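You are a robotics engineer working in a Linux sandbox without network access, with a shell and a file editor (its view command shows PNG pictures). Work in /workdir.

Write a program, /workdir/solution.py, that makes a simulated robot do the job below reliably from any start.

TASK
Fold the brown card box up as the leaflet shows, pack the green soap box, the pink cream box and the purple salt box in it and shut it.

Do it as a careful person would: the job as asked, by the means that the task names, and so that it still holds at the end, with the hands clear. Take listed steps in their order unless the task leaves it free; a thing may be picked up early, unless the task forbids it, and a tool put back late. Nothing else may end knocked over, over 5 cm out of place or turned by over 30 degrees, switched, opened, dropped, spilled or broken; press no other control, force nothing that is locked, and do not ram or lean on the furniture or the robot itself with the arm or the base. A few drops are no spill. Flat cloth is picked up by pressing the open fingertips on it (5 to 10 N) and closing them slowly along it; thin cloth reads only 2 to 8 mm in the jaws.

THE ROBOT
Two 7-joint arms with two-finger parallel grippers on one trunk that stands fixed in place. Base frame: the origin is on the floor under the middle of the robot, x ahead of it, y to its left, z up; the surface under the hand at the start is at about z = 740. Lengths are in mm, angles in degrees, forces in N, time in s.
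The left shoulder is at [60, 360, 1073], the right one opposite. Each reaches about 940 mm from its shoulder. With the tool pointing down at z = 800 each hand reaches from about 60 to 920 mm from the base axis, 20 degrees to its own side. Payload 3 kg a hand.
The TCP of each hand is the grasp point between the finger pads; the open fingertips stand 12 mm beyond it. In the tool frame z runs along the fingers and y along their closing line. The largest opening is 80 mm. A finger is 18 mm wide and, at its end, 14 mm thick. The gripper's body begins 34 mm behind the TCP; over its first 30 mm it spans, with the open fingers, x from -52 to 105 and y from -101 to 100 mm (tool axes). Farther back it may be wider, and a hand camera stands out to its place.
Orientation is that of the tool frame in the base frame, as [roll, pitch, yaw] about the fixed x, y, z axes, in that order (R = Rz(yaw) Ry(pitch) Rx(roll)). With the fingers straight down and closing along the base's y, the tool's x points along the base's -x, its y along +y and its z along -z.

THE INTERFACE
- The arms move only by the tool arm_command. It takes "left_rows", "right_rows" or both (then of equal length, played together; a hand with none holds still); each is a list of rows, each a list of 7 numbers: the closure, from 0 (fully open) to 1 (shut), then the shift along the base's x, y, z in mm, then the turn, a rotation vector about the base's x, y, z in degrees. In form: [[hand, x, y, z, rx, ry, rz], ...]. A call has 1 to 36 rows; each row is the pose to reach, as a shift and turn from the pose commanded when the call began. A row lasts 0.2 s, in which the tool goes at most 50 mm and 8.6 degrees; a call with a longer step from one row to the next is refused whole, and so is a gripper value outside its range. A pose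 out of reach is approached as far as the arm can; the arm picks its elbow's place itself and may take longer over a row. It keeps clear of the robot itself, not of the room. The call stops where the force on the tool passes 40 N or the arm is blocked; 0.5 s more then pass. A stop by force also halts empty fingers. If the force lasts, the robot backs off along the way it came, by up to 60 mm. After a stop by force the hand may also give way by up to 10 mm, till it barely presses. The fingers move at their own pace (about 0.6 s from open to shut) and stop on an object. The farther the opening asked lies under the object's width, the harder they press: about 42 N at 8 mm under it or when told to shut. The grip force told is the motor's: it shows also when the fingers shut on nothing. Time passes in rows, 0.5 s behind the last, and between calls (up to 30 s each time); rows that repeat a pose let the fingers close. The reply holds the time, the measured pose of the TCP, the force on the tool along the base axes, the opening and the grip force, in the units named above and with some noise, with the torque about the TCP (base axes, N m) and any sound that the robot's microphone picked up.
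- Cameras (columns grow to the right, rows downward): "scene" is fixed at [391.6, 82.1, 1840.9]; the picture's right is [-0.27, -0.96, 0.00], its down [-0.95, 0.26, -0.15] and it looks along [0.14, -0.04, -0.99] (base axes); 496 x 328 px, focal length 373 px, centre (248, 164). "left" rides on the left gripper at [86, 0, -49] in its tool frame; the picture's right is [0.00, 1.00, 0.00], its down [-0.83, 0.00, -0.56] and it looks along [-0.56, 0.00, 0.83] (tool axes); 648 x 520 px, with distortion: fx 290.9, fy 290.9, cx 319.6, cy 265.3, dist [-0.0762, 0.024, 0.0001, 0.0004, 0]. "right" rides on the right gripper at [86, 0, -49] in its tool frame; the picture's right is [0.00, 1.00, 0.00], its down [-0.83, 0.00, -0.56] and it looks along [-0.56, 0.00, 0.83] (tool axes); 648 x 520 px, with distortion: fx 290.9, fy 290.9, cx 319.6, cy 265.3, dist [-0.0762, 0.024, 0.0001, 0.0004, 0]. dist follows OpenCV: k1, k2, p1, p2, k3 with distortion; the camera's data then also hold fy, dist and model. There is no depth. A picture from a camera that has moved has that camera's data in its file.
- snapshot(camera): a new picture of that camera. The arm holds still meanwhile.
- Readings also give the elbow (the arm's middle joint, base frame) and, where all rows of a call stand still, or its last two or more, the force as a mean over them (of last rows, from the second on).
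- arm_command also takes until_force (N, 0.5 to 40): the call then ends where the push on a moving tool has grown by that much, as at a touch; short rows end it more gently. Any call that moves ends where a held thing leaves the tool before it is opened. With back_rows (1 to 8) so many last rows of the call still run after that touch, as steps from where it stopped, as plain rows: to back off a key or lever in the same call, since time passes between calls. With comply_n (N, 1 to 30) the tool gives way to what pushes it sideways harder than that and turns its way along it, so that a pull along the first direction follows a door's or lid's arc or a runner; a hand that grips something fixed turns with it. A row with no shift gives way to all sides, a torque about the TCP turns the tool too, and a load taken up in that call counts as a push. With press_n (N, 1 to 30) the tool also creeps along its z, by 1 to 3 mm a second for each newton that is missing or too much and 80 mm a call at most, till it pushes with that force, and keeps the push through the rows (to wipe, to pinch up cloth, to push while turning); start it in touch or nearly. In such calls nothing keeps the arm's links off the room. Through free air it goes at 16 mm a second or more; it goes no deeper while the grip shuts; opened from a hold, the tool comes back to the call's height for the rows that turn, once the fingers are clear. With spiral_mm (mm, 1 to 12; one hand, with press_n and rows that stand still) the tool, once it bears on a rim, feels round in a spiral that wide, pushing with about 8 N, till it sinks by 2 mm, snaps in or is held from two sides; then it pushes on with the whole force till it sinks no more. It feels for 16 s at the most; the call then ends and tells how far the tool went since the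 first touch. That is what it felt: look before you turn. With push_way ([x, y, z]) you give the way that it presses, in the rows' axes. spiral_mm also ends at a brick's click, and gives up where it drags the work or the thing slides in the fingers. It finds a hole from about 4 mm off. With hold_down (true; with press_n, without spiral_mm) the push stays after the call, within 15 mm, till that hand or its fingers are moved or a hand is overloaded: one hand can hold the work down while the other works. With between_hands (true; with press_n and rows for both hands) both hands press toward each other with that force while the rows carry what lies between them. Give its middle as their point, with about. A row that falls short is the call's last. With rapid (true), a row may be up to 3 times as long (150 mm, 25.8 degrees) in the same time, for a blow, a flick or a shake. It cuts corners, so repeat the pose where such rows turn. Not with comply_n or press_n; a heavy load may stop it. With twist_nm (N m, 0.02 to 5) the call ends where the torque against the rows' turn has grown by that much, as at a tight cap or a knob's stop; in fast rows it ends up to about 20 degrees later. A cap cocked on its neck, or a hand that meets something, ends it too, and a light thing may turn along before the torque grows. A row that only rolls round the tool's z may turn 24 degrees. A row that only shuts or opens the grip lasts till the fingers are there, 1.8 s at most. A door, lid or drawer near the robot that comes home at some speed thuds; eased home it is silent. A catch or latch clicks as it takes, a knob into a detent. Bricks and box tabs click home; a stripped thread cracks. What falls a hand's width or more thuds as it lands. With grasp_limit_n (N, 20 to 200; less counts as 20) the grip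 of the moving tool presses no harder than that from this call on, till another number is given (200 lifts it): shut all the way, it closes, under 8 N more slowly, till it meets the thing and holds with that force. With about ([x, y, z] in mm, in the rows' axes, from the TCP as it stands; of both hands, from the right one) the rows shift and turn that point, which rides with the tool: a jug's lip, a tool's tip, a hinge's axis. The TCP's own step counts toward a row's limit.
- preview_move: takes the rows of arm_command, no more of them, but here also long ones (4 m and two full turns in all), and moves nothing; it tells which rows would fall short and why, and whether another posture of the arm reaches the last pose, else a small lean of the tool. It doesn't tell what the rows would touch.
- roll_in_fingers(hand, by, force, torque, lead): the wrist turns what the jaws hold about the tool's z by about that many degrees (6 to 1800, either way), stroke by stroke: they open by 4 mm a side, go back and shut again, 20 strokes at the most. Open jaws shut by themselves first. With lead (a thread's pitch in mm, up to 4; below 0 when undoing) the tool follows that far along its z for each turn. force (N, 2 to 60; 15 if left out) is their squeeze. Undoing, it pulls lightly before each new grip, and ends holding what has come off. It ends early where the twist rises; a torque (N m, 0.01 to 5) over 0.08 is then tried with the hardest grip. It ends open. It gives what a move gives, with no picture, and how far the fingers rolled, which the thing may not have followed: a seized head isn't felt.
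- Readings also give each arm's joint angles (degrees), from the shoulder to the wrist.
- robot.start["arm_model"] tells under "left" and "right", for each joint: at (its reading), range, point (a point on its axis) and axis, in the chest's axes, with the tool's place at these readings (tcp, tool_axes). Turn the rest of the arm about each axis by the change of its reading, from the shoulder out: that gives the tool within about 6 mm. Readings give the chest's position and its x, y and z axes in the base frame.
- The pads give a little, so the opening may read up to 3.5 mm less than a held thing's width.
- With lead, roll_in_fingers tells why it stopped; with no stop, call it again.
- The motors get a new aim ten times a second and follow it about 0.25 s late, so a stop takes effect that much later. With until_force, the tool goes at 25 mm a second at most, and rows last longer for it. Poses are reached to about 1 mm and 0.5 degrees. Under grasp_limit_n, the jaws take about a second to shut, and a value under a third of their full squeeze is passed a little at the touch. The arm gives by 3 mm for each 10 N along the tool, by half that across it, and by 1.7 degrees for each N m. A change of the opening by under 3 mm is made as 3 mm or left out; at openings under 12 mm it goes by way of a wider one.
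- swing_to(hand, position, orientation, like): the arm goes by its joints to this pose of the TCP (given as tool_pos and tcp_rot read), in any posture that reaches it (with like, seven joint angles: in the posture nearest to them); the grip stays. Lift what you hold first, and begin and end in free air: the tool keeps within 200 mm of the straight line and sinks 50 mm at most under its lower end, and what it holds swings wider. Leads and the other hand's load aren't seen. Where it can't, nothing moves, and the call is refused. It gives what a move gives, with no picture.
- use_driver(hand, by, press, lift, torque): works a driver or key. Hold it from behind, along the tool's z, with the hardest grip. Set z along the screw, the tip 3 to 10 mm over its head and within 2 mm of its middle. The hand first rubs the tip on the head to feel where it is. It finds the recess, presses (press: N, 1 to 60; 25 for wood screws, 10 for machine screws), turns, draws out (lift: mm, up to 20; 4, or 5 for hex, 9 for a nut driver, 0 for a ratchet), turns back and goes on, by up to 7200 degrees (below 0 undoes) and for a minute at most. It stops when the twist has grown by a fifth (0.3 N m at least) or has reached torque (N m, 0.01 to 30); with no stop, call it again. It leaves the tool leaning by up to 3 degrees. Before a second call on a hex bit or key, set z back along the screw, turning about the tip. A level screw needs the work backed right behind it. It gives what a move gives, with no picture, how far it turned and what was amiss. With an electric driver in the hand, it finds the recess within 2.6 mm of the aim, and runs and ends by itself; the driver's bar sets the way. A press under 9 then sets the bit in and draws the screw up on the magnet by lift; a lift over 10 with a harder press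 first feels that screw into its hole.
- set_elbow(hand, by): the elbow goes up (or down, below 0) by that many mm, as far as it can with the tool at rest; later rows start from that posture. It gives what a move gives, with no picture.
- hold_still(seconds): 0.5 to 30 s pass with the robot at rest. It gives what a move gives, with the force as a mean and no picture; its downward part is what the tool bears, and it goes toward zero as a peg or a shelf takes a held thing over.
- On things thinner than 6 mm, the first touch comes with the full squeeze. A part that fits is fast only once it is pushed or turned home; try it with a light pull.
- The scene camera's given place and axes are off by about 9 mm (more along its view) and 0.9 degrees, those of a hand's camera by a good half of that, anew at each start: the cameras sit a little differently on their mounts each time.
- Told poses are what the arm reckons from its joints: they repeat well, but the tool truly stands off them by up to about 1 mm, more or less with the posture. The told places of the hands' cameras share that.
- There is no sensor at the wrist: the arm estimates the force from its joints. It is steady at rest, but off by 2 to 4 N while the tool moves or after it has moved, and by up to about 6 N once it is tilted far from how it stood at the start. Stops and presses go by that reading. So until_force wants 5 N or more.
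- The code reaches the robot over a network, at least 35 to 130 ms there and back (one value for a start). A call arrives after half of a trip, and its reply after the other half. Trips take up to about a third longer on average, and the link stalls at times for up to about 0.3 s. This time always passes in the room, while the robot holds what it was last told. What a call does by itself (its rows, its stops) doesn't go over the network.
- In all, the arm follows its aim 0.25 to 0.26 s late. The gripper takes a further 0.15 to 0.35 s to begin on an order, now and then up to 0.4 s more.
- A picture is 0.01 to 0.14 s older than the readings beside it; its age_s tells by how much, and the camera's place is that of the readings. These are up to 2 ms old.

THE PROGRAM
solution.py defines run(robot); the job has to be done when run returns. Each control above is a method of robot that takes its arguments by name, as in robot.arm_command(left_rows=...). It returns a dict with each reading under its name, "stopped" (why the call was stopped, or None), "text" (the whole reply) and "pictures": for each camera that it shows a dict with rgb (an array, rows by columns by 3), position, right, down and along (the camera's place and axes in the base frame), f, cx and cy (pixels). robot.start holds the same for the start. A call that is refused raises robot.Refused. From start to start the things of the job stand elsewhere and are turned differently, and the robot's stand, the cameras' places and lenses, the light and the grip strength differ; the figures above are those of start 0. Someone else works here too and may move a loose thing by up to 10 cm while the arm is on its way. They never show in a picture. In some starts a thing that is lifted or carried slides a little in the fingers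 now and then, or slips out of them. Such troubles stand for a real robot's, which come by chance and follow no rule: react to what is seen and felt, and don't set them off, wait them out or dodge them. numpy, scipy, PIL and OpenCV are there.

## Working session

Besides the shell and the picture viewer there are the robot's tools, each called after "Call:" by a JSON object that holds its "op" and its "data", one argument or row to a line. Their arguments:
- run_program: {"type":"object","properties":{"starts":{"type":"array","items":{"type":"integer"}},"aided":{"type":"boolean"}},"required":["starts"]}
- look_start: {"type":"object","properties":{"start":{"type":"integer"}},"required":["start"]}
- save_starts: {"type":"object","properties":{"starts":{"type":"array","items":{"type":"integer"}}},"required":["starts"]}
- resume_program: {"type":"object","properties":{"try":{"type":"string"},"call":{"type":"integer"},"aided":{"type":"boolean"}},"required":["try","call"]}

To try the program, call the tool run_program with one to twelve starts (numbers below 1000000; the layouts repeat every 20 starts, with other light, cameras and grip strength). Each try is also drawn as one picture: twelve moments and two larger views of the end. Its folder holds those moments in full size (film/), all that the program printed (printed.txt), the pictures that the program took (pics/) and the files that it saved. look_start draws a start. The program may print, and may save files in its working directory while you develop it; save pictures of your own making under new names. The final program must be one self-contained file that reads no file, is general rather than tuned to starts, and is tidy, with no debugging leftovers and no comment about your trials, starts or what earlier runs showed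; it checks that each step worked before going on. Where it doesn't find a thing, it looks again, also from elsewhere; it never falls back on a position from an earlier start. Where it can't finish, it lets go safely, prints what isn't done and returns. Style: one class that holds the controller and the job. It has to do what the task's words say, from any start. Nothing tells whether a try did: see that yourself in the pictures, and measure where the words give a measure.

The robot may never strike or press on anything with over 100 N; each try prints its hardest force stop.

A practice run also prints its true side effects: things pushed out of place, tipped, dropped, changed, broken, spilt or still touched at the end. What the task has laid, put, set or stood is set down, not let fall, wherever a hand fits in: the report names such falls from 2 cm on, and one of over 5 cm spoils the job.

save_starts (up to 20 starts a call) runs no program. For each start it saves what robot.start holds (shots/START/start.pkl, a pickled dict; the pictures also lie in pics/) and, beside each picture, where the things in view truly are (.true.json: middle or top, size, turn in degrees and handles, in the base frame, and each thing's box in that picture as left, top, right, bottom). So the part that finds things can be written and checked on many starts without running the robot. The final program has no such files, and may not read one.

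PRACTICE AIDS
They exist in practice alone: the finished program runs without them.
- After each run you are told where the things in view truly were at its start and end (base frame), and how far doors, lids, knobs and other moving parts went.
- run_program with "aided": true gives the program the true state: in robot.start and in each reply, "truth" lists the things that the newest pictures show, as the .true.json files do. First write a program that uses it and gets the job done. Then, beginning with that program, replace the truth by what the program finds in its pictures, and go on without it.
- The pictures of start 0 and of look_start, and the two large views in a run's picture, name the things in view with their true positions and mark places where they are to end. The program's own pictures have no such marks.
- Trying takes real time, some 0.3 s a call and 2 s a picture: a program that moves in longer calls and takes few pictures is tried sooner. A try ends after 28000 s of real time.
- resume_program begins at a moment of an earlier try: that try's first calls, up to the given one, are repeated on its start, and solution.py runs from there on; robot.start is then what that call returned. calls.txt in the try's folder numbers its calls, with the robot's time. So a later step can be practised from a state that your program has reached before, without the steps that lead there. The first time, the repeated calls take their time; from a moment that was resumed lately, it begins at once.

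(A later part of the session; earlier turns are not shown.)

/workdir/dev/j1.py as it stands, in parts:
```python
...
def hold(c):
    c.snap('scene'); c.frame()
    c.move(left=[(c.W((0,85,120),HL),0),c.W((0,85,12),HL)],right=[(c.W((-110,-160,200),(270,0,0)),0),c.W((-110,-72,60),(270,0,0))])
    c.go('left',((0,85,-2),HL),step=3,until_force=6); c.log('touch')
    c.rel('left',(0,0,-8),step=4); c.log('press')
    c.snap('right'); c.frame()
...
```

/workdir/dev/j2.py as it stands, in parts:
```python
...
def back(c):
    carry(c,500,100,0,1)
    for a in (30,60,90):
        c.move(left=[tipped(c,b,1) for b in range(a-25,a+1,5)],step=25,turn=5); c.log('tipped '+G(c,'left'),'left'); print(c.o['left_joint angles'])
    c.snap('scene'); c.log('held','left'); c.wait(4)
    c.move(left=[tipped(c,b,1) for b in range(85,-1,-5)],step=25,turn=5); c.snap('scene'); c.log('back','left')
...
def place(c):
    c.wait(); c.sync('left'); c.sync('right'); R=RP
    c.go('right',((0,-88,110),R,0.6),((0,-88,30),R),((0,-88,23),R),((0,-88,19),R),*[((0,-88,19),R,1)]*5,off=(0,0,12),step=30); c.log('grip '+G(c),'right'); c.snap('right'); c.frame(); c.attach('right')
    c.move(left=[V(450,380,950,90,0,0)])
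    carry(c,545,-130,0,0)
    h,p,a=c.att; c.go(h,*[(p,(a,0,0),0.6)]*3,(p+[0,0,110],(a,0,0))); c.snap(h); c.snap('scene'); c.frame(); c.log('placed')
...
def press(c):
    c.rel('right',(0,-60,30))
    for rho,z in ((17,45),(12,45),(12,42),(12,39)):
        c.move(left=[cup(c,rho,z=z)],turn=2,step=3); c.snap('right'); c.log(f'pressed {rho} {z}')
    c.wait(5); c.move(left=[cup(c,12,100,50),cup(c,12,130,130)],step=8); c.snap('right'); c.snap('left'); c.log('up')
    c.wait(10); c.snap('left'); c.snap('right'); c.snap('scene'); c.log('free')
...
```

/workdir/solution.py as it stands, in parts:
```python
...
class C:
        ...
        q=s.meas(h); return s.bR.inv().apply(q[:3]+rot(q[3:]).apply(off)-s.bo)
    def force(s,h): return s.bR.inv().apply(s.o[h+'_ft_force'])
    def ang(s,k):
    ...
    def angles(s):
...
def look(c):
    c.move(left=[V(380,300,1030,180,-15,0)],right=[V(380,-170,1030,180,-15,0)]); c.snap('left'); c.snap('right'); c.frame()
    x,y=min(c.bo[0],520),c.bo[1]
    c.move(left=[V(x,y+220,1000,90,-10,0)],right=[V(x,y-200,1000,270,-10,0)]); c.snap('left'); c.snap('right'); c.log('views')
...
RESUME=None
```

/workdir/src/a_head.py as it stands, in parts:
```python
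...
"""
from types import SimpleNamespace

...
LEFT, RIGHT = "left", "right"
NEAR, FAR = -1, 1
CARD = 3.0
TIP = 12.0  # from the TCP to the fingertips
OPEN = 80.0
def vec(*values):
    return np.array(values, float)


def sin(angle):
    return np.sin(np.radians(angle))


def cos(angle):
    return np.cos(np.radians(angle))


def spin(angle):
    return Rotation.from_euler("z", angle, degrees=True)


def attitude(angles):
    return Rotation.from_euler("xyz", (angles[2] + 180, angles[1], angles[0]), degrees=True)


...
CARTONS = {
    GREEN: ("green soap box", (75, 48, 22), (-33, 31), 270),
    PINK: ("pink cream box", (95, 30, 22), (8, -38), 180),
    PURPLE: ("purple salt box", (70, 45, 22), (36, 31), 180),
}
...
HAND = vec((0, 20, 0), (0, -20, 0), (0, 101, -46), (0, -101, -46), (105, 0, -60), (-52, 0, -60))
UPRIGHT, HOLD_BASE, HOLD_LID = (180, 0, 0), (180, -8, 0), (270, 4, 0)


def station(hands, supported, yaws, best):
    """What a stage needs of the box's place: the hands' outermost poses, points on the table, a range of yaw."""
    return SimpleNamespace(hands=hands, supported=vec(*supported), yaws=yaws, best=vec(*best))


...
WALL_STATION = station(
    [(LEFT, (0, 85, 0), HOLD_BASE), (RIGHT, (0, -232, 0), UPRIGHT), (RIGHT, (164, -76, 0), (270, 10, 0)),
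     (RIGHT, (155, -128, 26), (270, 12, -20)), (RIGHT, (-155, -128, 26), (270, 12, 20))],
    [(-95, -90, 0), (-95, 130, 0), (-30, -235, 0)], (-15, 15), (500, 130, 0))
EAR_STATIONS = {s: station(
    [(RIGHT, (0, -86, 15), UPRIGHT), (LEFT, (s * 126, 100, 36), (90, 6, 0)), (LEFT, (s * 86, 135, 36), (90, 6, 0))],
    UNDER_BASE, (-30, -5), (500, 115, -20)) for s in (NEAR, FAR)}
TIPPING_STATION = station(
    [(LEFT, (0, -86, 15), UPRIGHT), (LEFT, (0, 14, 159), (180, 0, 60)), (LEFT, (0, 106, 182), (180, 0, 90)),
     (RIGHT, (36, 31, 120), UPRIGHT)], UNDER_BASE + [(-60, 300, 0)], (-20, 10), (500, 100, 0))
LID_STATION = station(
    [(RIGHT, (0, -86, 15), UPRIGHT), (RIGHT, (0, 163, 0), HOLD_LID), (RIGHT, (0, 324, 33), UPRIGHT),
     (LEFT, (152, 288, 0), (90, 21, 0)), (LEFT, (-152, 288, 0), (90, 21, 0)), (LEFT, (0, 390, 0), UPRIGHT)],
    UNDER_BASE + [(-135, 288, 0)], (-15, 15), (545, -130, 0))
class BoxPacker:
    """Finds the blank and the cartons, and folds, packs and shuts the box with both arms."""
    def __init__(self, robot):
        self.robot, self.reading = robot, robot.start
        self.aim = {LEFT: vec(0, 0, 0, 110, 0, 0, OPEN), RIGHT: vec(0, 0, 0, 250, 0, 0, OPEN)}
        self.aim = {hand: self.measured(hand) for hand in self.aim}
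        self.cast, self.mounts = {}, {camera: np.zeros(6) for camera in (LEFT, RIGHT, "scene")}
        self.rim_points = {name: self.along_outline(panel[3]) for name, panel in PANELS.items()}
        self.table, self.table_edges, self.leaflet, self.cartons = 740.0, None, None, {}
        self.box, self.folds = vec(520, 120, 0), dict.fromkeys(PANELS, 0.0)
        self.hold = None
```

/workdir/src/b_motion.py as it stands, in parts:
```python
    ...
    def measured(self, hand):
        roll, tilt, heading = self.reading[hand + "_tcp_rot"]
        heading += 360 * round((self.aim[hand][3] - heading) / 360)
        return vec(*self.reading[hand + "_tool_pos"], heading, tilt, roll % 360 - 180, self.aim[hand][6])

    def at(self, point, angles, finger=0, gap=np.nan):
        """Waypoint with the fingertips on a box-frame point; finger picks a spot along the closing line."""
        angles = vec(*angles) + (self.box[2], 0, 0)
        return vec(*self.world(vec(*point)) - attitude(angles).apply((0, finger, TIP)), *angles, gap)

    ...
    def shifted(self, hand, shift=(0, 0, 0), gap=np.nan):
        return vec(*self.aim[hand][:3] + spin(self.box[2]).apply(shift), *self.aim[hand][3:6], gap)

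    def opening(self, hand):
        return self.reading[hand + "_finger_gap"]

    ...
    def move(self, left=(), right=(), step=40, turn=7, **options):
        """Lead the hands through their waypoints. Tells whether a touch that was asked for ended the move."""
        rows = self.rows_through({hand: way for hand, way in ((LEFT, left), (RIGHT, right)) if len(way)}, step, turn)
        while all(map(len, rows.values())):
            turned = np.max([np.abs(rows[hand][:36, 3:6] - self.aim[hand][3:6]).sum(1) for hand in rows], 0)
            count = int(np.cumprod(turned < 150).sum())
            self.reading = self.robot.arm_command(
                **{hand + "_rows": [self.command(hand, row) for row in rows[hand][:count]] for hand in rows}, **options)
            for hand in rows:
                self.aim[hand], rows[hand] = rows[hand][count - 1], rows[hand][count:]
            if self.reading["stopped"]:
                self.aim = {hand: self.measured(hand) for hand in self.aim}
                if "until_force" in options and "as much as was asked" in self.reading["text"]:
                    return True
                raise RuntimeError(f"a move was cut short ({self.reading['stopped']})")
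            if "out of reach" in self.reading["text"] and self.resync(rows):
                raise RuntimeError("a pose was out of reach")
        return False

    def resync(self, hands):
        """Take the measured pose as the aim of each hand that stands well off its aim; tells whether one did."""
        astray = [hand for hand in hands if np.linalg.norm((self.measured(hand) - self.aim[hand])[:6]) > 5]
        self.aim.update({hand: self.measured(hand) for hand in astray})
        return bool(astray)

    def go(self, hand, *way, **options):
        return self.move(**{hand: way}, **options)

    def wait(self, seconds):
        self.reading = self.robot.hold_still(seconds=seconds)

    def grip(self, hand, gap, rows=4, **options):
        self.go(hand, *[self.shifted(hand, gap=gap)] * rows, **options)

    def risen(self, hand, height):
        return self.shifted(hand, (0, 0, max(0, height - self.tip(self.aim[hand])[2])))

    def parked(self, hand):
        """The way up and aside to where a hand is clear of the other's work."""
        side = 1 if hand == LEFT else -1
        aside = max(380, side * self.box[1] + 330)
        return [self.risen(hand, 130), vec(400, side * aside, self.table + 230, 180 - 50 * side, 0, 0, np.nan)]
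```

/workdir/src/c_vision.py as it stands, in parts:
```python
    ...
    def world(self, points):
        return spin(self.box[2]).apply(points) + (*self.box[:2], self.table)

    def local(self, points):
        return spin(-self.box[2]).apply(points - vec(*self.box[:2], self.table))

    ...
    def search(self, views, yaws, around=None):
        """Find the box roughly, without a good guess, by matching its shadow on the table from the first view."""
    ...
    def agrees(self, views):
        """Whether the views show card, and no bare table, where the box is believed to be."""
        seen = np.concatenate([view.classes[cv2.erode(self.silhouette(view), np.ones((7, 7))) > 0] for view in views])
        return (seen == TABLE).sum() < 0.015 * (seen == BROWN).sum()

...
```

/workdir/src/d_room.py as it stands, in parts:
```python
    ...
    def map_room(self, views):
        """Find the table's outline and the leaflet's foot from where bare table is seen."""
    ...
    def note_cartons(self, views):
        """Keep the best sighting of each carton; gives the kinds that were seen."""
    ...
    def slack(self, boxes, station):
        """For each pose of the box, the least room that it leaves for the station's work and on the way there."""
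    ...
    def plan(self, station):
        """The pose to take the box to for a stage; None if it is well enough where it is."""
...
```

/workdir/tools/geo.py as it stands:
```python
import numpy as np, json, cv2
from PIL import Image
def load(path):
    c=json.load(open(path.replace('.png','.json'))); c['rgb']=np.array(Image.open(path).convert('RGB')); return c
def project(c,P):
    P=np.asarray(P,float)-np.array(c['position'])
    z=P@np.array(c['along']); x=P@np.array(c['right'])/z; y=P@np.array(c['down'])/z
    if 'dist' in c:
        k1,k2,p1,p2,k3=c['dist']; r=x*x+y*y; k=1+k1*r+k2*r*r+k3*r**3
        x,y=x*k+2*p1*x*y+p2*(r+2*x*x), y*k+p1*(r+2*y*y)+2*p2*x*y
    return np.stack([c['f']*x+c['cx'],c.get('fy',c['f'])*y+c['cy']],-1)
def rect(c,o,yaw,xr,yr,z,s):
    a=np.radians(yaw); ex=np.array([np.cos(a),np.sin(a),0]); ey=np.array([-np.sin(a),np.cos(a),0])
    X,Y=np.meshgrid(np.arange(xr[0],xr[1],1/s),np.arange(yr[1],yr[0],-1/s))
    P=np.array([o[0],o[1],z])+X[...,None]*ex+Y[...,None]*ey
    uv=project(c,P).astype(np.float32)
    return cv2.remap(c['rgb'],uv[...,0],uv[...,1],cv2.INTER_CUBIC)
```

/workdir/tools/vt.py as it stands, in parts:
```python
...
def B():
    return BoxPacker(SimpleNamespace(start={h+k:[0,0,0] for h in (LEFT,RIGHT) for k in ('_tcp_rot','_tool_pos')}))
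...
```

```bash
cd /workdir/tools && cat > t4.py <<'E'
from vt import *
S=pickle.load(open('/workdir/view/states.pkl','rb'))
for name,st in S.items():
    b=B(); b.__dict__.update(st); out=f'{name[9:]:3s} {b.box.round()}'; t=time.time()
    b.folds['side',NEAR]=b.folds['side',FAR]=0
    for tag,stn,f in (('W',WALL_STATION,{('side',NEAR if b.box[2]>-15 else FAR):87}),('En',EAR_STATIONS[NEAR],{('side',1):90,('side',-1):90,'front':90,'top':90,'inner':90,('front ear',1):90,('front ear',-1):90}),('Ef',EAR_STATIONS[FAR],{}),('T',TIPPING_STATION,{('back ear',1):90,('back ear',-1):90}),('L',LID_STATION,{})):
        b.folds.update(f)
        if tag=='L': b.cartons={}
        p=b.plan(stn); stay=p is None
        if stay: p=b.box
        out+=f" | {tag} {'=' if stay else p.astype(int)} s{b.slack(p[None],stn)[0]:.0f}"; b.box=p.astype(float)
    print(out,f'{time.time()-t:.1f}')
E
python t4.py
```

```text
0   [687. 137.  36.] | W [512 200  -5] s24 | En = s32 | Ef = s46 | T = s27 | L [ 548 -140    0] s35 1.4
11  [508. 234.   6.] | W [416 280 -10] s29 | En [476 100  -5] s21 | Ef [440 120 -10] s31 | T = s31 | L [ 512 -200   15] s28 1.3
19  [453. 137.  -3.] | W [452 120  -5] s34 | En [488 120 -15] s32 | Ef [440 160 -15] s29 | T = s84 | L [ 440 -260   -5] s28 1.1
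9   [467. 207. -44.] | W [464 220   0] s31 | En [488 120 -20] s36 | Ef = s36 | T = s36 | L [ 548 -140    0] s40 1.2
10  [575.  59. -34.] | W [500 120   0] s37 | En [500 120 -20] s65 | Ef = s87 | T = s87 | L [ 548 -140    0] s57 1.1
17  [438.  46.  21.] | W [440 120  -5] s31 | En [488 120 -20] s35 | Ef = s30 | T = s35 | L [ 524 -140   10] s32 1.2
18  [458. 196. -26.] | W [464 160   0] s30 | En [464  80 -15] s34 | Ef = s36 | T = s36 | L [ 512 -160   10] s35 1.2
20  [687. 138.  35.] | W [512 200  -5] s24 | En = s32 | Ef = s47 | T = s27 | L [ 548 -140    0] s35 1.1
29  [468. 206. -44.] | W [464 220   0] s31 | En [488 120 -20] s37 | Ef = s37 | T = s37 | L [ 548 -140    0] s43 1.2
3   [651.  58.  19.] | W [512 200  -5] s24 | En = s32 | Ef = s78 | T = s27 | L [ 548 -140    0] s37 1.1
5   [593.  -7. -20.] | W [512 120   0] s36 | En [500 120 -20] s49 | Ef = s49 | T = s49 | L [ 548 -140    0] s35 1.2
6   [516. 199.  16.] | W [476 240  -5] s34 | En [500 120 -20] s31 | Ef = s31 | T = s31 | L [ 548 -140    0] s56 1.1
```

```bash
cd /workdir && grep -E "table|touch|press:|lift|over|back" runs/042_start8/printed.txt | cut -c1-170; grep -E "swing" runs/043_start8/printed.txt | cut -c1-170; grep -n -i -E "slip|left the|held thing" -r runs/03[6-9]*/printed.txt runs/04*/printed.txt runs/03[6-9]*/calls.txt | cut -c1-300 | head; head -c 600 runs/044_start8/calls.txt
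```

```text
[299] table: L 134.7,287.7,4.1 F -0.4,0.7,3.6  box=546,-129,741 y-1 t0 stopped in row 3 
[302] lift: L 110.5,290.0,43.7 F 8.8,2.5,4.0 R -0.3,164.2,2.8 F -5.7,-2.8,19.2  RW=52 box=548,-127,741 y0 t0 
[307] over: L 43.4,287.7,15.6 F 4.3,1.4,4.2 R 0.1,163.6,2.8 F -5.7,-1.9,20.4  RW=167 box=549,-127,741 y0 t0 
[313] back: L 99.9,287.4,84.8 F 0.4,0.1,1.5 R 0.4,163.7,2.8 F -4.4,-1.5,19.6  RW=97 
[320] table: L -0.2,373.9,0.7 F -0.0,-0.4,3.1  stopped in row 4 
[323] lift: L 0.3,352.6,38.3 F -3.3,14.3,14.0 R 0.4,162.8,3.0 F -1.9,-6.2,18.0  FL=50 
[327] over: L 0.1,316.1,37.9 F -0.1,3.6,-0.4 R 0.2,163.5,3.0 F -2.3,-5.5,20.6  FL=101 box=550,-126,741 y0 t0 
[331] back: L 0.1,375.0,84.1 F 0.8,-1.0,2.2 R 0.2,163.6,3.0 F -1.4,-5.5,19.7  FL=56 
--- swing (call 186)
[343] swing (3, 10, 66, 0): R 0.2,328.9,81.5 F 1.2,1.0,-0.3  BW=11 FL=67 box=549,-129,741 y0 t0 
[346] swing (25, 28, 62, 0): R 0.4,233.6,201.4 F -0.4,2.0,-0.2  BW=41 LID=4 FL=70 box=549,-133,741 y0 t0 
[350] swing (50, 47, 60, 0): R 0.4,72.0,234.8 F 0.2,0.6,1.8  BW=74 LID=11 FL=90 box=549,-135,741 y0 t0 
[354] swing (74, 62, 60, -20): R 0.3,-55.9,168.8 F 1.2,0.6,2.8  BW=90 LID=38 FL=103 
[355] swing (84, 67, 62, -25): R -0.0,-88.8,124.6 F 0.6,-0.2,0.6  BW=86 LID=61 FL=86 box=548,-134,741 y0 t0 
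1 0.1 s snapshot
2 4.2 s arm_command
3 5.8 s arm_command
4 6.8 s arm_command
5 6.8 s snapshot
6 8.3 s arm_command
7 9.5 s arm_command
8 11.1 s arm_command
9 11.9 s arm_command
10 14.4 s arm_command
11 18.4 s arm_command
12 24.0 s hold_still
13 25.7 s arm_command
14 27.9 s arm_command
15 29.1 s arm_command
16 30.9 s arm_command
17 31.9 s arm_command
18 34.5 s arm_command
19 38.5 s arm_command
20 44.0 s hold_still
21 45.8 s arm_command
22 47.7 s arm_command
23 49.7 s arm_command
24 52.0 s arm_command
25 54.0 s hold_still
26 55.9 s arm_command
27 59.1 s arm_command
28 61.1 s arm_command
29 63.3 s
```

```bash
cd /workdir && cat > src/e_job.py <<'E'

    # ------------------------------------------------------------------ holding and moving the box

    def holds(self, hand, part):
        return self.hold is not None and (self.hold.hand, self.hold.part) == (hand, part)

    def attach(self, hand, part):
        pose = self.measured(hand)
        self.hold = SimpleNamespace(hand=hand, part=part, point=self.tip(pose), heading=pose[3] - self.box[2])

    def track(self):
        """Follow the box by the hand that holds it."""
        pose = self.measured(self.hold.hand)
        self.box[2] = pose[3] - self.hold.heading
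        self.box[:2] += spin(self.box[2]).apply(self.tip(pose) - self.hold.point)[:2]

    def let_go(self, *hands):
        """Open what pinches and lift the hands clear; by default the one that holds the box."""
        for hand in hands or [self.hold.hand] * bool(self.hold):
            if self.hold and self.hold.hand == hand:
                self.hold = None
                self.grip(hand, max(self.aim[hand][6], 32), rows=3)
            self.go(hand, self.shifted(hand, (0, 0, 25)), step=12)
            self.go(hand, self.risen(hand, 130))
            self.resync([hand])

    def hover(self, spots, creases=()):
        """Bring hands to their spots above the box and look, until the box stays where it was aimed at."""
        for _ in range(4):
            self.move(**{hand: [self.risen(hand, 130), self.at(*spot)] for hand, spot in spots.items()})
            self.resync(spots)
            if self.locate(*spots, creases=creases) < 25:
                return
        raise RuntimeError("the box keeps moving")

    def inspect(self, hand, spot, *creases):
        """Look at the held box from a spot above it and measure the named creases."""
        self.track()
        self.go(hand, self.at(*spot))
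        moved = self.locate(hand, creases=creases)
        self.attach(self.hold.hand, self.hold.part)
        return moved

    def expect(self, crease, least):
        if self.folds[crease] < least:
            raise RuntimeError(f"the crease stands at only {self.folds[crease]:.0f} degrees")

    def bear_down(self, hand, point, angles, depth):
        """Put the fingertips on the card at a point and press."""
        self.go(hand, self.at((*point, 9), angles), step=25)
        if not self.go(hand, self.at((*point, -3), angles), step=3, until_force=7):
            raise RuntimeError("no card was felt under the fingers")
        self.go(hand, self.shifted(hand, (0, 0, -depth)), step=4)

    def hold_base(self):
        if self.holds(LEFT, "base"):
            return
        self.let_go()
        self.hover({LEFT: ((0, 85, 130), HOLD_BASE, 0, OPEN), RIGHT: FRONT_VIEW}, self.wall_creases())
        self.bear_down(LEFT, (0, 85), HOLD_BASE, 8)
        self.attach(LEFT, "base")
        if self.inspect(RIGHT, FRONT_VIEW) > 12:
            raise RuntimeError("the blank has been moved")

    def wall_creases(self):
        return [name for name in (("side", NEAR), ("side", FAR), "front") if self.folds[name]]

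    def pinch(self, hand, part):
        """Take hold of the rolled front wall or of a raised side; the other hand keeps aside."""
        if self.holds(hand, part):
            return
        self.let_go()
        other = LEFT if hand == RIGHT else RIGHT
        self.go(other, *self.parked(other))
        (x, y, z), angles = ((0, -88, 18), UPRIGHT) if part == "front" else ((88 * part[1], -30, 24), (270, 0, 0))
        self.hover({hand: ((x, y, 140), angles, 0, 40)}, ["back"] if self.folds["back"] else ())
        self.go(hand, self.at((x, y, 72), angles), self.at((x, y, z), angles), step=25)
        self.grip(hand, 0, rows=5)
        self.attach(hand, part)
        if part == "front":
            self.hold.point[1] = -88.2
            self.track()
            self.check_pinch()

    def check_pinch(self):
        if not 7 < self.opening(self.hold.hand) < 13:
            raise RuntimeError("the front wall is not between the fingers")

    def held_at(self, lift, tipped=0):
        """The holding hand's waypoint for the box lifted, and tipped about the foot of its back wall."""
        foot = vec(0, 92, 0)
        point = foot + Rotation.from_euler("x", -tipped, degrees=True).apply(self.hold.point - foot)
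        return self.at(point + (0, 0, lift), (self.hold.heading, 0, tipped))

    def slide_to(self, box):
        """Slide the pinched box over the table."""
        self.go(self.hold.hand, self.held_at(0))
        self.box = box.copy()
        try:
            self.go(self.hold.hand, self.held_at(0), step=20, turn=4)
        finally:
            self.track()

    def bring_to(self, station, hand, part):
        """Take the box to where a stage's work can be done, if it is not there."""
        if self.plan(station) is not None:
            self.pinch(hand, part)
            if (box := self.plan(station)) is not None:
                self.slide_to(box)

    # ------------------------------------------------------------------ folding

    def peel(self, hand, crease, outward, width, angles, dip, arc):
        """Lift a flat panel by the friction of a finger's side on its edge, while the other hand presses."""
        facing = np.sign(attitude(angles).apply((0, -1, 0))[:2] @ outward)

        def spot(out, z):
            return self.at((*crease + out * outward, z), (*angles[:2], 1.5 * facing), 14 * facing, gap=0)

        self.track()
        self.go(hand, spot(width + 5, 85), spot(width + 3, 20))
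        sole = 9 * sin(angles[1])
        for beside in (3, 7):
            self.go(hand, spot(width + beside, sole + 6), step=20)
            touched = self.go(hand, spot(width + beside, sole - 3), step=1.5, until_force=5)
            if self.tip(self.aim[hand], 14 * facing)[2] < sole + 2.2:
                break
        ways = {hand: [self.shifted(hand, (0, 0, 0.4))]}
        if touched:  # the stop has ended the other hand's push as well
            holder = self.hold.hand
            depth = (24 - self.reading[holder + "_ft_force"][2]) / 2.6
            ways[holder] = [self.shifted(holder, (outward[0] - 0.25 * depth * (holder == LEFT), outward[1], -depth))]
        self.move(**ways, step=4)
        level = self.tip(self.aim[hand], 14 * facing)[2]
        self.track()
        way = [spot(width, level), spot(width - 7, level - dip)]
        way += [spot((width - 7) * cos(a), level + width * sin(a) - 0.1 * a) for a in arc]
        self.go(hand, *way, step=10)
        self.track()
        return facing

    def fold_up(self, hand, crease, outward, width, angles, tilt, dip, last, seconds):
        """Peel a panel up, get behind it and bend it to the last angle, from which it springs back."""
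        crease, outward = vec(*crease), vec(*outward)
        facing = self.peel(hand, crease, outward, width, angles, dip, (0.1, 3, 8, 15, 25, 35, 45, 55))

        def spot(out, z, leaning=tilt):
            return self.at((*crease + out * outward, z), (angles[0], leaning, 0), 14 * facing)

        def behind(a):
            if a <= 90:
                return spot((width - 4.5) * cos(a) + 1.5 * sin(a), width * sin(a) - 11)
            return spot((width - 10) * cos(a) + 1.5 * sin(a), 1.5 + (width - 10) * sin(a) - 1.5 * cos(a))

        low, arc = 4 + 6 * sin(tilt), [24, 32, 40, 50, 62, 75, *range(90, min(last, 135) + 1, 15), last]
        self.go(hand, spot(width + 5, 36, angles[1]), spot(width + 5, low), spot(width - 5, low + 1),
                *map(behind, arc), step=20)
        self.wait(seconds)
        self.go(hand, *[behind(a) for a in arc[::-1] if a >= 75], spot(width / 2, 50), spot(width / 2, 85))

    def raise_side(self, side):
        self.hold_base()
        self.fold_up(RIGHT, (86.5 * side, -72), (side, 0), 58.5, (270, 0, 0), 10, 1 if side == FAR else -0.5, 160, 5)
        self.folds.update({("side", side): 87, ("front ear", side): -20, ("back ear", side): -20})
        self.inspect(RIGHT, FRONT_VIEW, ("side", side), ("front ear", side))
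        if self.folds["side", side] < 30:
            self.folds["front ear", side] = self.folds["back ear", side] = 0
        self.expect(("side", side), 81)

    def place_blank(self, side):
        self.bring_to(WALL_STATION, RIGHT, ("side", side))
        self.hold_base()
        if self.slack(self.box[None], WALL_STATION)[0] < -15:
            raise RuntimeError("the blank is not where there is room to fold it")

    def fold_front_ear(self, side):
        """Swing the ear in with one finger, then straddle the side so that it stays upright while the ear is creased."""
        self.hold_base()
        self.track()
        swing = [(126, -128, 95), (126, -128, 26)]
        swing += [(88 - 46 * sin(a), -97 - 46 * cos(a), 26) for a in (-30, -10, 10, 30, 50, 65, 80)]
        way = [self.at((side * x, y, z), (270, 12, -20 * side), 29 * side, gap=30) for x, y, z in swing]
        self.go(RIGHT, *way[:2], step=25)
        self.go(RIGHT, *way[2:])

        def astride(*points):
            return [self.at((side * x, y, z), (270, 20, 0), -15 * side) for x, y, z in points]

        self.go(RIGHT, *astride((98, -99, 28), (98, -89, 29), (89, -84, 30), (88, -50, 31)), step=20)
        self.wait(1.5)
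        self.go(RIGHT, *astride((88.5, -88, 30), (93, -104, 34), (98, -115, 90)), step=25)
        self.folds["front ear", side] = 82
        self.inspect(RIGHT, FRONT_VIEW, ("front ear", side), ("side", side))
        self.expect(("front ear", side), 50)

    def lift_front(self):
        """Crease the front wall a little, so that a finger gets under it."""
        self.hold_base()
        self.go(RIGHT, self.at((0, -222, 120), UPRIGHT, 14, gap=0))
        self.peel(RIGHT, vec(0, -91.5), vec(0, -1), 122, UPRIGHT, 0, (2, 5, 10, 17, 25, 33, 42, 52, 62))
        self.go(RIGHT, self.at((0, -185, 115), UPRIGHT, 14), step=25)
        self.folds["front"] = 16
        self.inspect(RIGHT, ((0, -215, 140), UPRIGHT), "front")
        self.expect("front", 8)

    def roll_front(self):
        """Stand the front wall up, roll the inner wall over the ears and squeeze it down."""
        def spot(y, z, roll, finger, gap=np.nan):
            return self.at((0, y, z), (180, 0, -roll), finger, gap)

        def rolling(front, curl, out):
            top = vec(-91.5 - 58 * cos(front), 1.5 + 58 * sin(front))
            top += 6.8 * vec(-cos(front + 0.6 * curl), sin(front + 0.6 * curl))
            slope = front + curl
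            off = 1.5 + 7 * abs(sin(slope - 145))
            return spot(*top + out * vec(-cos(slope), sin(slope)) - off * vec(sin(slope), cos(slope)), 35, 28)

        def tucking(curl, out, roll):
            pad = vec(-91.5, 59.5) + 6.8 * vec(sin(0.55 * curl), cos(0.55 * curl))
            pad += out * vec(sin(curl), cos(curl)) + 1.5 * vec(-cos(curl), sin(curl))
            gap = (pad[0] + 93.5) / cos(roll)
            return spot(*pad - gap / 2 * vec(cos(roll), sin(roll)), roll, 0, gap)

        self.hold_base()
        self.track()
        self.go(RIGHT, spot(-222, 140, 0, 14, 0), spot(-222, 70, 0, 14), spot(-220, 7, 0, 14), step=30)
        self.go(RIGHT, spot(-209, 8, 0, 14), spot(-205, 24, 0, 14), spot(-198, 40, 3, 14), spot(-187, 55, 8, 14), step=20)
        self.go(RIGHT, spot(-161, 77, 15, 34, 40), spot(-137, 85, 25, 34), step=10)
        self.go(RIGHT, spot(-115, 78, 30, 34), spot(-97, 69, 30, 34), spot(-92, 69, 30, 34), step=15)
        self.folds["front"] = 55
        self.wait(2)
        self.track()
        self.go(RIGHT, spot(-115, 72, 30, 34), spot(-138, 98, 35, 34, 42), step=15)
        self.go(RIGHT, rolling(66, 12, 41), rolling(73, 22, 41), rolling(78, 35, 40), rolling(78, 50, 39),
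                rolling(79, 62, 38), spot(-60, 80, 35, 28), step=12)
        self.go(RIGHT, spot(-59, 66, 35, 28), step=6)
        self.track()
        self.hold = None
        self.go(LEFT, self.at((0, 85, 14), HOLD_BASE), self.at((0, 230, 130), HOLD_BASE))
        self.resync([LEFT])
        self.go(RIGHT, tucking(105, 27, 30), tucking(115, 28, 22), tucking(125, 29, 15), tucking(135, 29, 8),
                tucking(145, 30, 0), tucking(155, 30, 0), tucking(165, 30, 0), *[spot(-88, 29, 0, 0, 6)] * 4, step=8)
        if not 8 < self.opening(RIGHT) < 26:
            raise RuntimeError("the inner wall did not go down")
        self.folds.update({"front": 90, "top": 90, "inner": 85, ("front ear", NEAR): 90, ("front ear", FAR): 90,
                           ("side", NEAR): 90, ("side", FAR): 90})
        self.go(RIGHT, *[spot(-83, 37, 0, 0, 20)] * 3, *[spot(-79, 37, 0, 0, 30)] * 3, step=8)

    def lock_tabs(self):
        """Squeeze the inner wall against the front wall and push its two tabs into their slots."""
        def astride(z, gap, rows=1, y=-86):
            return [self.at((0, y, z), UPRIGHT, gap=gap)] * rows

        if self.tip(self.aim[RIGHT])[2] > 60:
            self.hover({RIGHT: ((0, -79, 140), UPRIGHT, 0, 44)})
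            self.go(RIGHT, *astride(72, 44, y=-79))
        self.go(RIGHT, *astride(16, np.nan, y=-79), step=8)
        self.go(RIGHT, *astride(16, 0, 6))
        for _ in range(7):
            if self.opening(RIGHT) > 11.5:
                self.go(RIGHT, *astride(16, self.opening(RIGHT) + 1, 3))
                self.go(RIGHT, *astride(16, 0, 4))
        for gap in (7, 6, 8, 5):
            if self.clicks < 2:
                self.go(RIGHT, *astride(17, 15, 2), *astride(17, gap, 5), *astride(8, gap, 2), step=4.5)
        self.go(RIGHT, *astride(8, 15, 3), *astride(3, 15, 2), step=3)
        self.go(RIGHT, *astride(17, 15), *astride(17, 0, 4))
        self.attach(RIGHT, "front")
        self.hold.point[1] = -88.2
        self.track()
        self.check_pinch()
        if self.clicks < 2:
            raise RuntimeError("the tabs did not click home")
        self.folds["inner"] = 90

    def fold_back_ear(self, side):
        def around(a, z=36):
            off = 16 * abs(cos(a)) + 10 * abs(sin(a))
            point = (side * (86.5 - 40 * sin(a) + off * cos(a)), 89 + 40 * cos(a) + off * sin(a), z)
            return self.at(point, (90, 6, 0), gap=0)

        self.pinch(RIGHT, "front")
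        self.bring_to(EAR_STATIONS[side], RIGHT, "front")
        self.go(RIGHT, self.held_at(-9), step=5)
        self.inspect(LEFT, BACK_VIEW, ("back ear", side))
        self.go(LEFT, around(-45, 100), *map(around, (-45, -20, 5, 30, 55, 80, 105, 130, 145, 158)), step=30)
        self.wait(2.5)
        self.go(LEFT, around(130), around(105), around(80), around(70, 100), step=30)
        self.folds["back ear", side] = 92
        self.inspect(LEFT, BACK_VIEW, ("back ear", side))
        self.expect(("back ear", side), 50)

    def fold_back_wall(self):
        """Tip the tray onto its back wall, which lies on the table, and stand it down again."""
        self.pinch(LEFT, "front")
        self.bring_to(TIPPING_STATION, LEFT, "front")
        self.folds["back"] = 30
        try:
            self.go(LEFT, *[self.held_at(1, angle) for angle in range(0, 91, 5)], step=25, turn=5.1)
            self.wait(4)
        finally:
            tipped = self.aim[LEFT][5]
            self.go(LEFT, *[self.held_at(1, angle) for angle in (*np.arange(tipped, 0, -5), 0)], step=25, turn=5.1)
        self.let_go()
        self.hover({LEFT: SIDE_VIEW}, ["back"])
        self.expect("back", 12)

    # ------------------------------------------------------------------ packing

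    def over_carton(self, kind, z, gap=np.nan):
        """Waypoint across the carton with the fingertips z above its underside."""
        carton, heading = self.cartons[kind], np.clip(CARTONS[kind][3] + self.box[2], 200, 280)
        return vec(*carton.place + (0, 0, z + TIP), carton.yaw + 180 * round((heading - carton.yaw) / 180), 0, 0, gap)

    def seek(self, kind):
        """Stand the right hand above the carton, where it has just been seen."""
        lookouts = [vec(x, y, self.table + 290, 180, -15, 0, OPEN) for x, y in ((380, -170), (560, -330), (520, -40))]
        for _ in range(7):
            known = self.cartons.pop(kind, None)
            if known:
                self.cartons[kind] = known
                self.go(RIGHT, self.risen(RIGHT, 110), self.over_carton(kind, 110, known.size[1] + 20))
                self.resync([RIGHT])
                del self.cartons[kind]
            elif lookouts:
                self.go(RIGHT, self.risen(RIGHT, 130), lookouts.pop(0))
            seen = self.find_carton(self.look(RIGHT), kind)
            if seen:
                self.cartons[kind] = seen
                if known and seen.misfit < 1 and np.linalg.norm(seen.place - known.place) < 25:
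                    return seen
        raise RuntimeError("it cannot be found")

    def is_packed(self, kind):
        carton, slot = self.cartons[kind], CARTONS[kind][2]
        corners = spin(carton.yaw).apply((np.indices((2, 2, 1)).reshape(3, -1).T - 0.5) * carton.size) + carton.place
        near_slot = np.linalg.norm(self.local(carton.place)[:2] - slot) < 8
        return near_slot and np.abs(self.local(corners)[:, :2] - (0, 2)).max() < 75

    def pack(self, kind):
        for _ in range(4):
            carton = self.seek(kind)
            if self.is_packed(kind):
                return
            depth = carton.size[2] - 9
            self.go(RIGHT, self.over_carton(kind, depth + 25, carton.size[1] + 20), step=30)
            if self.go(RIGHT, self.over_carton(kind, depth), step=5, until_force=12):
                continue
            self.grip(RIGHT, 0, rows=6, grasp_limit_n=20)
            if abs(self.opening(RIGHT) - carton.size[1]) < 5:
                self.put_in(kind, depth)
            else:
                self.grip(RIGHT, carton.size[1] + 12, grasp_limit_n=200)
        if not (self.seek(kind) and self.is_packed(kind)):
            raise RuntimeError("it does not lie in its place in the box")

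    def put_in(self, kind, depth):
        """Carry the gripped carton to its place and set it down; if that fails, set it back where it was."""
        carton, (_, _, slot, heading) = self.cartons[kind], CARTONS[kind]

        def over_slot(z):
            return self.at((*slot, CARD + depth + z), (heading, 0, 0))

        try:
            self.go(RIGHT, self.over_carton(kind, depth + 15), self.over_carton(kind, depth + 70), step=25)
            self.go(RIGHT, over_slot(70), step=30)
            self.locate(LEFT)
            self.go(RIGHT, over_slot(70), over_slot(14), step=20)
            self.go(RIGHT, over_slot(-0.5), step=4, until_force=10)
            if self.tip(self.aim[RIGHT])[2] > CARD + depth + 6:
                raise RuntimeError("something is in its way")
            carton.place, carton.yaw = self.world(vec(*slot, CARD)), heading + self.box[2]
        except RuntimeError as trouble:
            print(f"{CARTONS[kind][0]}: {trouble}")
            self.go(RIGHT, self.risen(RIGHT, depth + 75))
            if abs(self.opening(RIGHT) - carton.size[1]) < 5:
                self.go(RIGHT, self.over_carton(kind, depth + 75), self.over_carton(kind, depth + 25), step=30)
                self.go(RIGHT, self.over_carton(kind, depth), step=5, until_force=10)
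        self.grip(RIGHT, carton.size[1] + 5, grasp_limit_n=200)
        self.go(RIGHT, self.shifted(RIGHT, (0, 0, 25)), self.risen(RIGHT, 110), step=25)
        self.locate(LEFT)

    # ------------------------------------------------------------------ shutting

    def place_tray(self):
        self.pinch(RIGHT, "front")
        self.bring_to(LID_STATION, RIGHT, "front")
        self.hold_lid()
        if self.slack(self.box[None], LID_STATION)[0] < -15:
            raise RuntimeError("the box is not where there is room to shut it")

    def hold_lid(self):
        """Press the lid flat on the table, so that its wings and flap can be creased."""
        if self.holds(RIGHT, "lid"):
            return
        self.let_go()
        self.hover({RIGHT: ((0, -20, 170), HOLD_LID, 0, 76)}, ["back"])
        self.go(RIGHT, *[self.at((0, y, z), HOLD_LID) for y, z in ((150, 130), (154, 50), (160, 22))], step=25)
        self.folds["back"] = 0.1
        self.bear_down(RIGHT, (0, 163), HOLD_LID, 6)
        self.attach(RIGHT, "lid")
        if self.inspect(LEFT, LID_VIEW) > 20:
            raise RuntimeError("the box has been moved")

    def fold_wing(self, side):
        self.hold_lid()
        self.fold_up(LEFT, (81.7 * side, 288), (side, 0), 51.3, (90, 21, 0), 21, 1, 165, 4)
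        self.folds["wing", side] = 96
        self.inspect(LEFT, LID_VIEW, ("wing", side))
        self.expect(("wing", side), 88)

    def fold_flap(self):
        self.hold_lid()
        self.go(LEFT, self.at((0, 385, 110), (135, 0, 0), gap=0))
        self.fold_up(LEFT, (0, 323), (0, 1), 48, UPRIGHT, 0, 1, 105, 2)
        self.folds["flap"] = 56
        self.inspect(LEFT, LID_VIEW, "flap")
        self.expect("flap", 42)

    def on_flap(self, back, lid, flap, roll):
        """The right hand's waypoint with a finger on the flap's outside, for the given crease angles."""
        slope = back + lid + flap
        hinge = vec(91.5, 1.5) + 58.2 * vec(cos(back), sin(back)) + 173.3 * vec(cos(back + lid), sin(back + lid))
        hinge += 1.5 * vec(sin(slope), -cos(slope))
        out, drop, finger = (48, 8, 40) if slope < 90 else (40, 0, 40) if slope < 180 - roll else (26, 0, 54)
        return self.at((0, *hinge + out * vec(cos(slope), sin(slope)) - (0, drop)), (180, 0, roll), finger, OPEN)

    def cupping(self, roll, y=93.5, z=45):
        """The left hand's waypoint with one finger behind the back wall and the other over the lid."""
        return self.at((0, y, z), (180, 0, roll), 40, OPEN)

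    def shut_lid(self):
        """Swing the lid over by its flap, tuck the flap in behind the front wall and press the lid home."""
        self.let_go()
        self.move(self.parked(LEFT), [self.risen(RIGHT, 130)])
        self.hover({RIGHT: ((0, 250, 170), (200, 0, 0), 0, OPEN)}, ["back"])
        self.go(RIGHT, self.at((0, 364, 100), UPRIGHT, 40), self.at((0, 364, 33), UPRIGHT, 40))
        for stage in ([(0, 0, 56, 0), (0, 0, 66, 0), (3, 10, 66, 0)], [(12, 18, 64, 0), (25, 28, 62, 0)],
                      [(38, 38, 61, 0), (50, 47, 60, 0)], [(62, 55, 60, -10), (74, 62, 60, -20), (84, 67, 62, -25)]):
            self.go(RIGHT, *[self.on_flap(*angles) for angles in stage], step=12)
        self.folds.update(back=86, lid=61, flap=86)
        self.go(LEFT, self.at((0, 240, 170), (150, 0, 0), gap=OPEN))
        self.locate(LEFT, creases=["back", "lid"])
        self.expect("back", 70)
        self.go(LEFT, self.cupping(20, 230, 130), self.cupping(44, 130, 60), self.cupping(44, 110, 45), step=30)
        self.go(LEFT, self.cupping(42), step=6)
        for stage, roll in (([(88, 68, 80)], 38), ([(90, 68, 92), (90, 68, 104)], 34), ([(90, 73, 103), (90, 78, 100)], 22)):
            self.move([self.cupping(roll)], [self.on_flap(*angles, -25) for angles in stage], step=6, turn=4)
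        self.go(RIGHT, self.shifted(RIGHT, (0, -25, 8)), step=6)
        self.go(RIGHT, self.shifted(RIGHT, (0, -60, 30)))
        self.go(LEFT, self.cupping(17), self.cupping(12), self.cupping(12, z=42), step=3, turn=2)
        self.wait(5)
        self.go(LEFT, self.cupping(12, 100, 50), self.cupping(12, 130, 130), step=8)
        self.folds.update(back=89, lid=92, flap=88)
        self.hover({LEFT: ((0, 200, 170), (90, 0, 0)), RIGHT: ((0, -200, 170), (270, 0, 0))}, ["back", "lid"])
        self.expect("lid", 174 - self.folds["back"])

    # ------------------------------------------------------------------ the job

    def survey(self):
        """Find the blank, learn how the hand cameras sit on their mounts, and map the table."""
        def views_from(left, right):
            self.move([vec(*left[:2], self.table + left[2], *left[3:], 0, OPEN)],
                      [vec(*right[:2], self.table + right[2], *right[3:], 0, OPEN)])
            return [self.look(LEFT), self.look(RIGHT)]

        self.mounts = {camera: np.zeros(6) for camera in self.mounts}
        views = views_from((380, 300, 290, 180, -15), (380, -170, 290, 180, -15))
        if self.search(views, range(-90, 91, 4)) < 0.6:
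            views = views_from((520, 360, 330, 180, -15), (520, -60, 330, 180, -15))
            self.search(views + [self.look("scene")], range(-180, 180, 4))
        x, y = min(self.box[0], 520), self.box[1]
        views += views_from((x, y + 220, 260, 90, -10), (x, y - 200, 260, 270, -10))
        views += views_from((x - 20, y + 200, 200, 180, -5), (x - 20, y - 170, 200, 180, -5))
        if self.fit(views, calibrate=True, spans=(16, 8, 4, 3)) < 300 or not all(self.agrees([view]) for view in views):
            raise RuntimeError("the blank is not seen alike from all sides")
        self.map_room(views)
        self.note_cartons(views)

    def steps(self):
        yield "find the blank", self.survey
        first = NEAR if self.box[2] > -15 else FAR
        yield "raise the first side", partial(self.raise_side, first)
        yield "bring the blank within reach", partial(self.place_blank, first)
        yield "raise the second side", partial(self.raise_side, -first)
        yield "fold the far front ear", partial(self.fold_front_ear, FAR)
        yield "fold the near front ear", partial(self.fold_front_ear, NEAR)
        yield "lift the front wall", self.lift_front
        yield "roll the inner wall in", self.roll_front
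        yield "lock the tabs", self.lock_tabs
        yield "fold the near back ear", partial(self.fold_back_ear, NEAR)
        yield "fold the far back ear", partial(self.fold_back_ear, FAR)
        yield "fold the back wall", self.fold_back_wall
        for kind, (name, *_) in CARTONS.items():
            yield f"pack the {name}", partial(self.pack, kind)
        yield "lay the lid out", self.place_tray
        yield "fold the near wing", partial(self.fold_wing, NEAR)
        yield "fold the far wing", partial(self.fold_wing, FAR)
        yield "fold the flap", self.fold_flap
        yield "shut the lid", self.shut_lid

    def attempt(self, name, step):
        for _ in range(3):
            try:
                step()
                return True
            except (RuntimeError, self.robot.Refused) as trouble:
                print(f"Trouble trying to {name}: {trouble}.")
                self.withdraw()
        return False

    def withdraw(self):
        """Lift both hands clear, the working one first."""
        for hand in sorted(self.aim, key=lambda hand: bool(self.hold) and self.hold.hand == hand):
            with suppress(RuntimeError, self.robot.Refused):
                self.let_go(hand)

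    def run(self):
        steps = self.steps()
        for name, step in steps:
            if not self.attempt(name, step):
                print("Not done:", ", ".join([name, *[later for later, _ in steps]]) + ".")
                break
        else:
            print("The box is folded, packed and shut.")
        with suppress(RuntimeError, self.robot.Refused):
            self.move(self.parked(LEFT), self.parked(RIGHT))


def run(robot):
    BoxPacker(robot).run()
E
python - <<'E'
s=open('/workdir/src/a_head.py').read()
s=s.replace('from types import SimpleNamespace','from contextlib import suppress\nfrom functools import partial\nfrom types import SimpleNamespace')
s=s.replace('''HOLD_LID = (180, 0, 0), (180, -8, 0), (270, 4, 0)
''','''HOLD_LID = (180, 0, 0), (180, -8, 0), (270, 4, 0)
# Where a hand stands to look at the box: fingertips and attitude.
FRONT_VIEW = (-30, -165, 150), (270, 0, 0), 0, OPEN
BACK_VIEW = (0, 190, 150), (90, 0, 0), 0, OPEN
SIDE_VIEW = (0, 250, 240), (90, -10, 0), 0, OPEN
LID_VIEW = (0, 340, 150), (90, 5, 0), 0, OPEN
''')
s=s.replace("        self.hold = None\n","        self.hold, self.clicks = None, 0\n")
open('/workdir/src/a_head.py','w').write(s)
s=open('/workdir/src/b_motion.py').read()
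s=s.replace('''            for hand in rows:
                self.aim[hand], rows''','''            self.clicks += self.reading["text"].partition("heard:")[2].partition("\\n")[0].count("click")
            for hand in rows:
                self.aim[hand], rows''')
open('/workdir/src/b_motion.py','w').write(s)
E
cat > dev/harness.py <<'E'


# ======================= dev harness
import json, pickle, sys, traceback, time
SHORT={'left side':('side',-1),'right side':('side',1),'left front ear':('front ear',-1),'right front ear':('front ear',1),'left back ear':('back ear',-1),'right back ear':('back ear',1),'front wall':'front','wall top':'top','inner wall':'inner','back wall':'back','lid':'lid','left lid wing':('wing',-1),'right lid wing':('wing',1),'lid flap':'flap'}
def sh(k): return k if isinstance(k,str) else ''.join(w[0] for w in k[0].split())+'NF'[k[1]>0]
def log(*a): open('log.txt','a').write(' '.join(map(str,a))+'\n')
fm=lambda v,d=0:','.join(f'{x:.{d}f}' for x in v)
class Proxy:
    def __init__(s,r): s._r=r; s.n=0; s.start=r.start; s.Refused=r.Refused; s.T={}; s.seen={}; s.p=None; s.fresh=set(); s.t=r.start['t']
    def __getattr__(s,k):
        def f(**a):
            s.n+=1; o=getattr(s._r,k)(**a); p=s.p; s.fresh=set(); ch=''; s.t=o.get('t',s.t)
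            for t in o.get('truth') or []:
                n=t['name']; s.T[n]=t; s.fresh.add(n); q=SHORT.get(n.replace('brown card box ',''))
                if q and abs(t['now']-s.seen.get(n,0))>1.4: s.seen[n]=t['now']; ch+=f" {sh(q)}={t['now']:.0f}"
                elif 'size' in t and 'centre' in t and 'yaw' in t:
                    v=np.r_[t['centre'],t['yaw'],t['tilt']]
                    if np.abs(v-s.seen.get(n,0)).max()>1.4: s.seen[n]=v; ch+=f" {n.split()[0]}@{fm(v)}"
            fr=sys._getframe(1)
            while fr.f_code.co_name in ('move','go','grip','wait','look','<listcomp>'): fr=fr.f_back
            m=f"{s.n} [{s.t:.0f}] {fr.f_code.co_name}:{fr.f_lineno}"
            if k=='snapshot': m+=' snap '+a['camera']
            else:
                for h in (LEFT,RIGHT):
                    F=spin(-p.box[2]).apply(o[h+'_ft_force'])
                    if h+'_rows' in a or np.linalg.norm(F)>8:
                        tip=p.local(vec(*o[h+'_tool_pos'])+Rotation.from_euler('xyz',o[h+'_tcp_rot'],degrees=True).apply((0,0,12)))
                        m+=f" {h[0].upper()} {fm(tip,1)} F{fm(F)} g{o[h+'_finger_gap']:.1f}"
                open('joints.txt','a').write(json.dumps([s.n,o['left_joint angles'],o['right_joint angles']])+'\n')
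                ex=[l for l in o['text'].split('\n') if l.strip() and not l.replace('left','right').startswith(('t:','chest','right_tool','right_tcp','right_ft','right_mean','right_wrist','right_finger_gap','right_grip_f','right_joint','right_elbow','right joints','stops so'))]
                ch+=' '+' | '.join('TOUCH' if 'as was asked' in l else l[:230] for l in ex)
            log(m+ch); return o
        return f
class Dev(BoxPacker):
    def state(s): return pickle.loads(pickle.dumps({**{k:v for k,v in s.__dict__.items() if k not in('robot','reading','rim_points','marks','skip')},'n':s.robot.n,'t':s.robot.t,'sig':s.reading['left_tool_pos']+s.reading['right_tool_pos']}))
    def truth_err(s):
        T,fresh=s.robot.T,s.robot.fresh
        if 'brown card box' not in fresh: return ''
        b=T['brown card box']; A=[(0,0)]; B=[b['centre'][:2]]
        for k,q in {'left side':(-86.5,0),'right side':(86.5,0),'front wall':(0,-91.5),'back wall':(0,91.5)}.items():
            if 'brown card box '+k in fresh: A.append(q); B.append(T['brown card box '+k]['pivot'][:2])
        A=vec(*A)@[1,1j]; B=vec(*B)@[1,1j]
        z=((B-B.mean())*np.conj(A-A.mean())).sum()+8000*np.exp(1j*np.radians(b['yaw'])); z/=abs(z); o=B.mean()-z*A.mean()
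        s.true=vec(o.real,o.imag,np.degrees(np.angle(z))); e=s.box-s.true; e[:2]=spin(-s.box[2]).apply([*e[:2],0])[:2]
        return 'err '+fm(e,1)
    def tf(s): return {q:s.robot.T['brown card box '+n]['now'] for n,q in SHORT.items() if 'brown card box '+n in s.robot.T}
    def locate(s,*c,creases=()):
        st=s.state(); r='LOST'; t=time.process_time()
        try: r=super().locate(*c,creases=creases); return r
        finally:
            e=s.truth_err(); tf=s.tf()
            log('   LOCATE',r if r=='LOST' else f'moved {r:.1f}',fm(s.box,1),e,*[f"{sh(k)} {s.folds[k]:.0f}/{tf.get(k,999):.0f}" for k in creases],f'{time.process_time()-t:.1f}s')
            pickle.dump(dict(st=st,cams=c,creases=creases,true=s.__dict__.get('true') if e else None,tf=tf,end=s.robot.n),open('looks.pkl','ab'))
    def find_carton(s,v,kind):
        c=super().find_carton(v,kind); t=s.robot.T.get(CARTONS[kind][0])
        if sys._getframe(1).f_code.co_name=='seek':
            log('   CARTON',kind,c and f"{fm(c.place)} local {fm(s.local(c.place),1)} yaw {c.yaw:.0f} h{c.size[2]:.0f} mis {c.misfit:.2f}",c and t and f"err {fm(c.place[:2]-t['centre'][:2],1)} {(c.yaw-t['yaw']+90)%180-90:.1f}")
            pickle.dump(dict(st=s.state(),kind=kind,true=t,end=s.robot.n),open('cartons.pkl','ab'))
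        return c
    def plan(s,st):
        p=super().plan(st); log('   PLAN',p,f'slack {s.slack((s.box if p is None else p)[None],st)[0]:.0f}'); return p
    def survey(s):
        super().survey(); log('   SURVEY',fm(s.box,1),s.truth_err(),'leaflet',s.leaflet,{k:fm(v,1) for k,v in s.mounts.items()},{k:fm(c.place) for k,c in s.cartons.items()})
    def withdraw(s):
        log('   TROUBLE',sys.exc_info()[1]); s.troubles=s.__dict__.get('troubles',0)+1
        if s.troubles>MAXT: raise SystemExit
        super().withdraw()
    def attempt(s,name,step):
        if s.skip and name!=s.skip: return True
        s.skip=None
        if name==UNTIL: raise SystemExit
        s.marks[name]=s.state(); pickle.dump(s.marks,open('marks.pkl','wb')); log('---',name,f'(call {s.robot.n})')
        return super().attempt(name,step)
def run(robot):
    r=Proxy(robot); p=Dev(r); r.p=p; p.marks={}; p.skip=None
    if RESUME:
        sig=vec(*robot.start['left_tool_pos'],*robot.start['right_tool_pos'])
        name,st=min(((n,pickle.loads(bytes.fromhex(h))) for n,h in RESUME),key=lambda x:np.abs(sig-x[1]['sig']).sum())
        r.n=st.pop('n'); st.pop('t'); st.pop('sig'); st.pop('troubles',0); p.__dict__.update(st); p.skip=name; p.wait(0.5)
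    try: p.run()
    except SystemExit: print('dev stop')
    except Exception: print(traceback.format_exc()[-700:]); log(traceback.format_exc())
    if r.T:
        try:
            for c in (LEFT,RIGHT): r.snapshot(camera=c)
        except Exception: pass
        log('END',*[f'{sh(k)}={v:.0f}' for k,v in p.tf().items()])
E
cat > dev/mk.py <<'E'
"mk.py final | dev [until=STEP] [maxt=N] [RUN:markprefix[:as step] ...]"
import sys,glob,pickle
src=''.join(open(f).read() for f in sorted(glob.glob('/workdir/src/?_*.py')))
if sys.argv[1]=='dev':
    res=[]; o=dict(until=None,maxt='4')
    for a in sys.argv[2:]:
        if '=' in a: k,v=a.split('='); o[k]=v; continue
        r,m,*z=a.split(':'); run=sorted(glob.glob(f'/workdir/runs/{r}' if 'start' in r else f'/workdir/runs/{r}*'))[-1]; M=pickle.load(open(run+'/marks.pkl','rb'))
        name=[k for k in M if m in k][0]; res.append((z[0] if z else name,pickle.dumps(M[name]).hex())); print('resume',run.split('/')[-1],M[name]['n'],name)
    src+=open('/workdir/dev/harness.py').read()+f"RESUME={res!r}\nUNTIL={o['until']!r}\nMAXT={o['maxt']}\n"
open('/workdir/solution.py','w').write(src); compile(src,'s','exec')
E
python dev/mk.py dev "until=fold the near back ear" maxt=2; python -m pyflakes solution.py 2>&1 | head
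```

```text
python3.13: No module named pyflakes
```

```bash
cd /workdir && python dev/mk.py dev maxt=2
```

```text
(no output)
```

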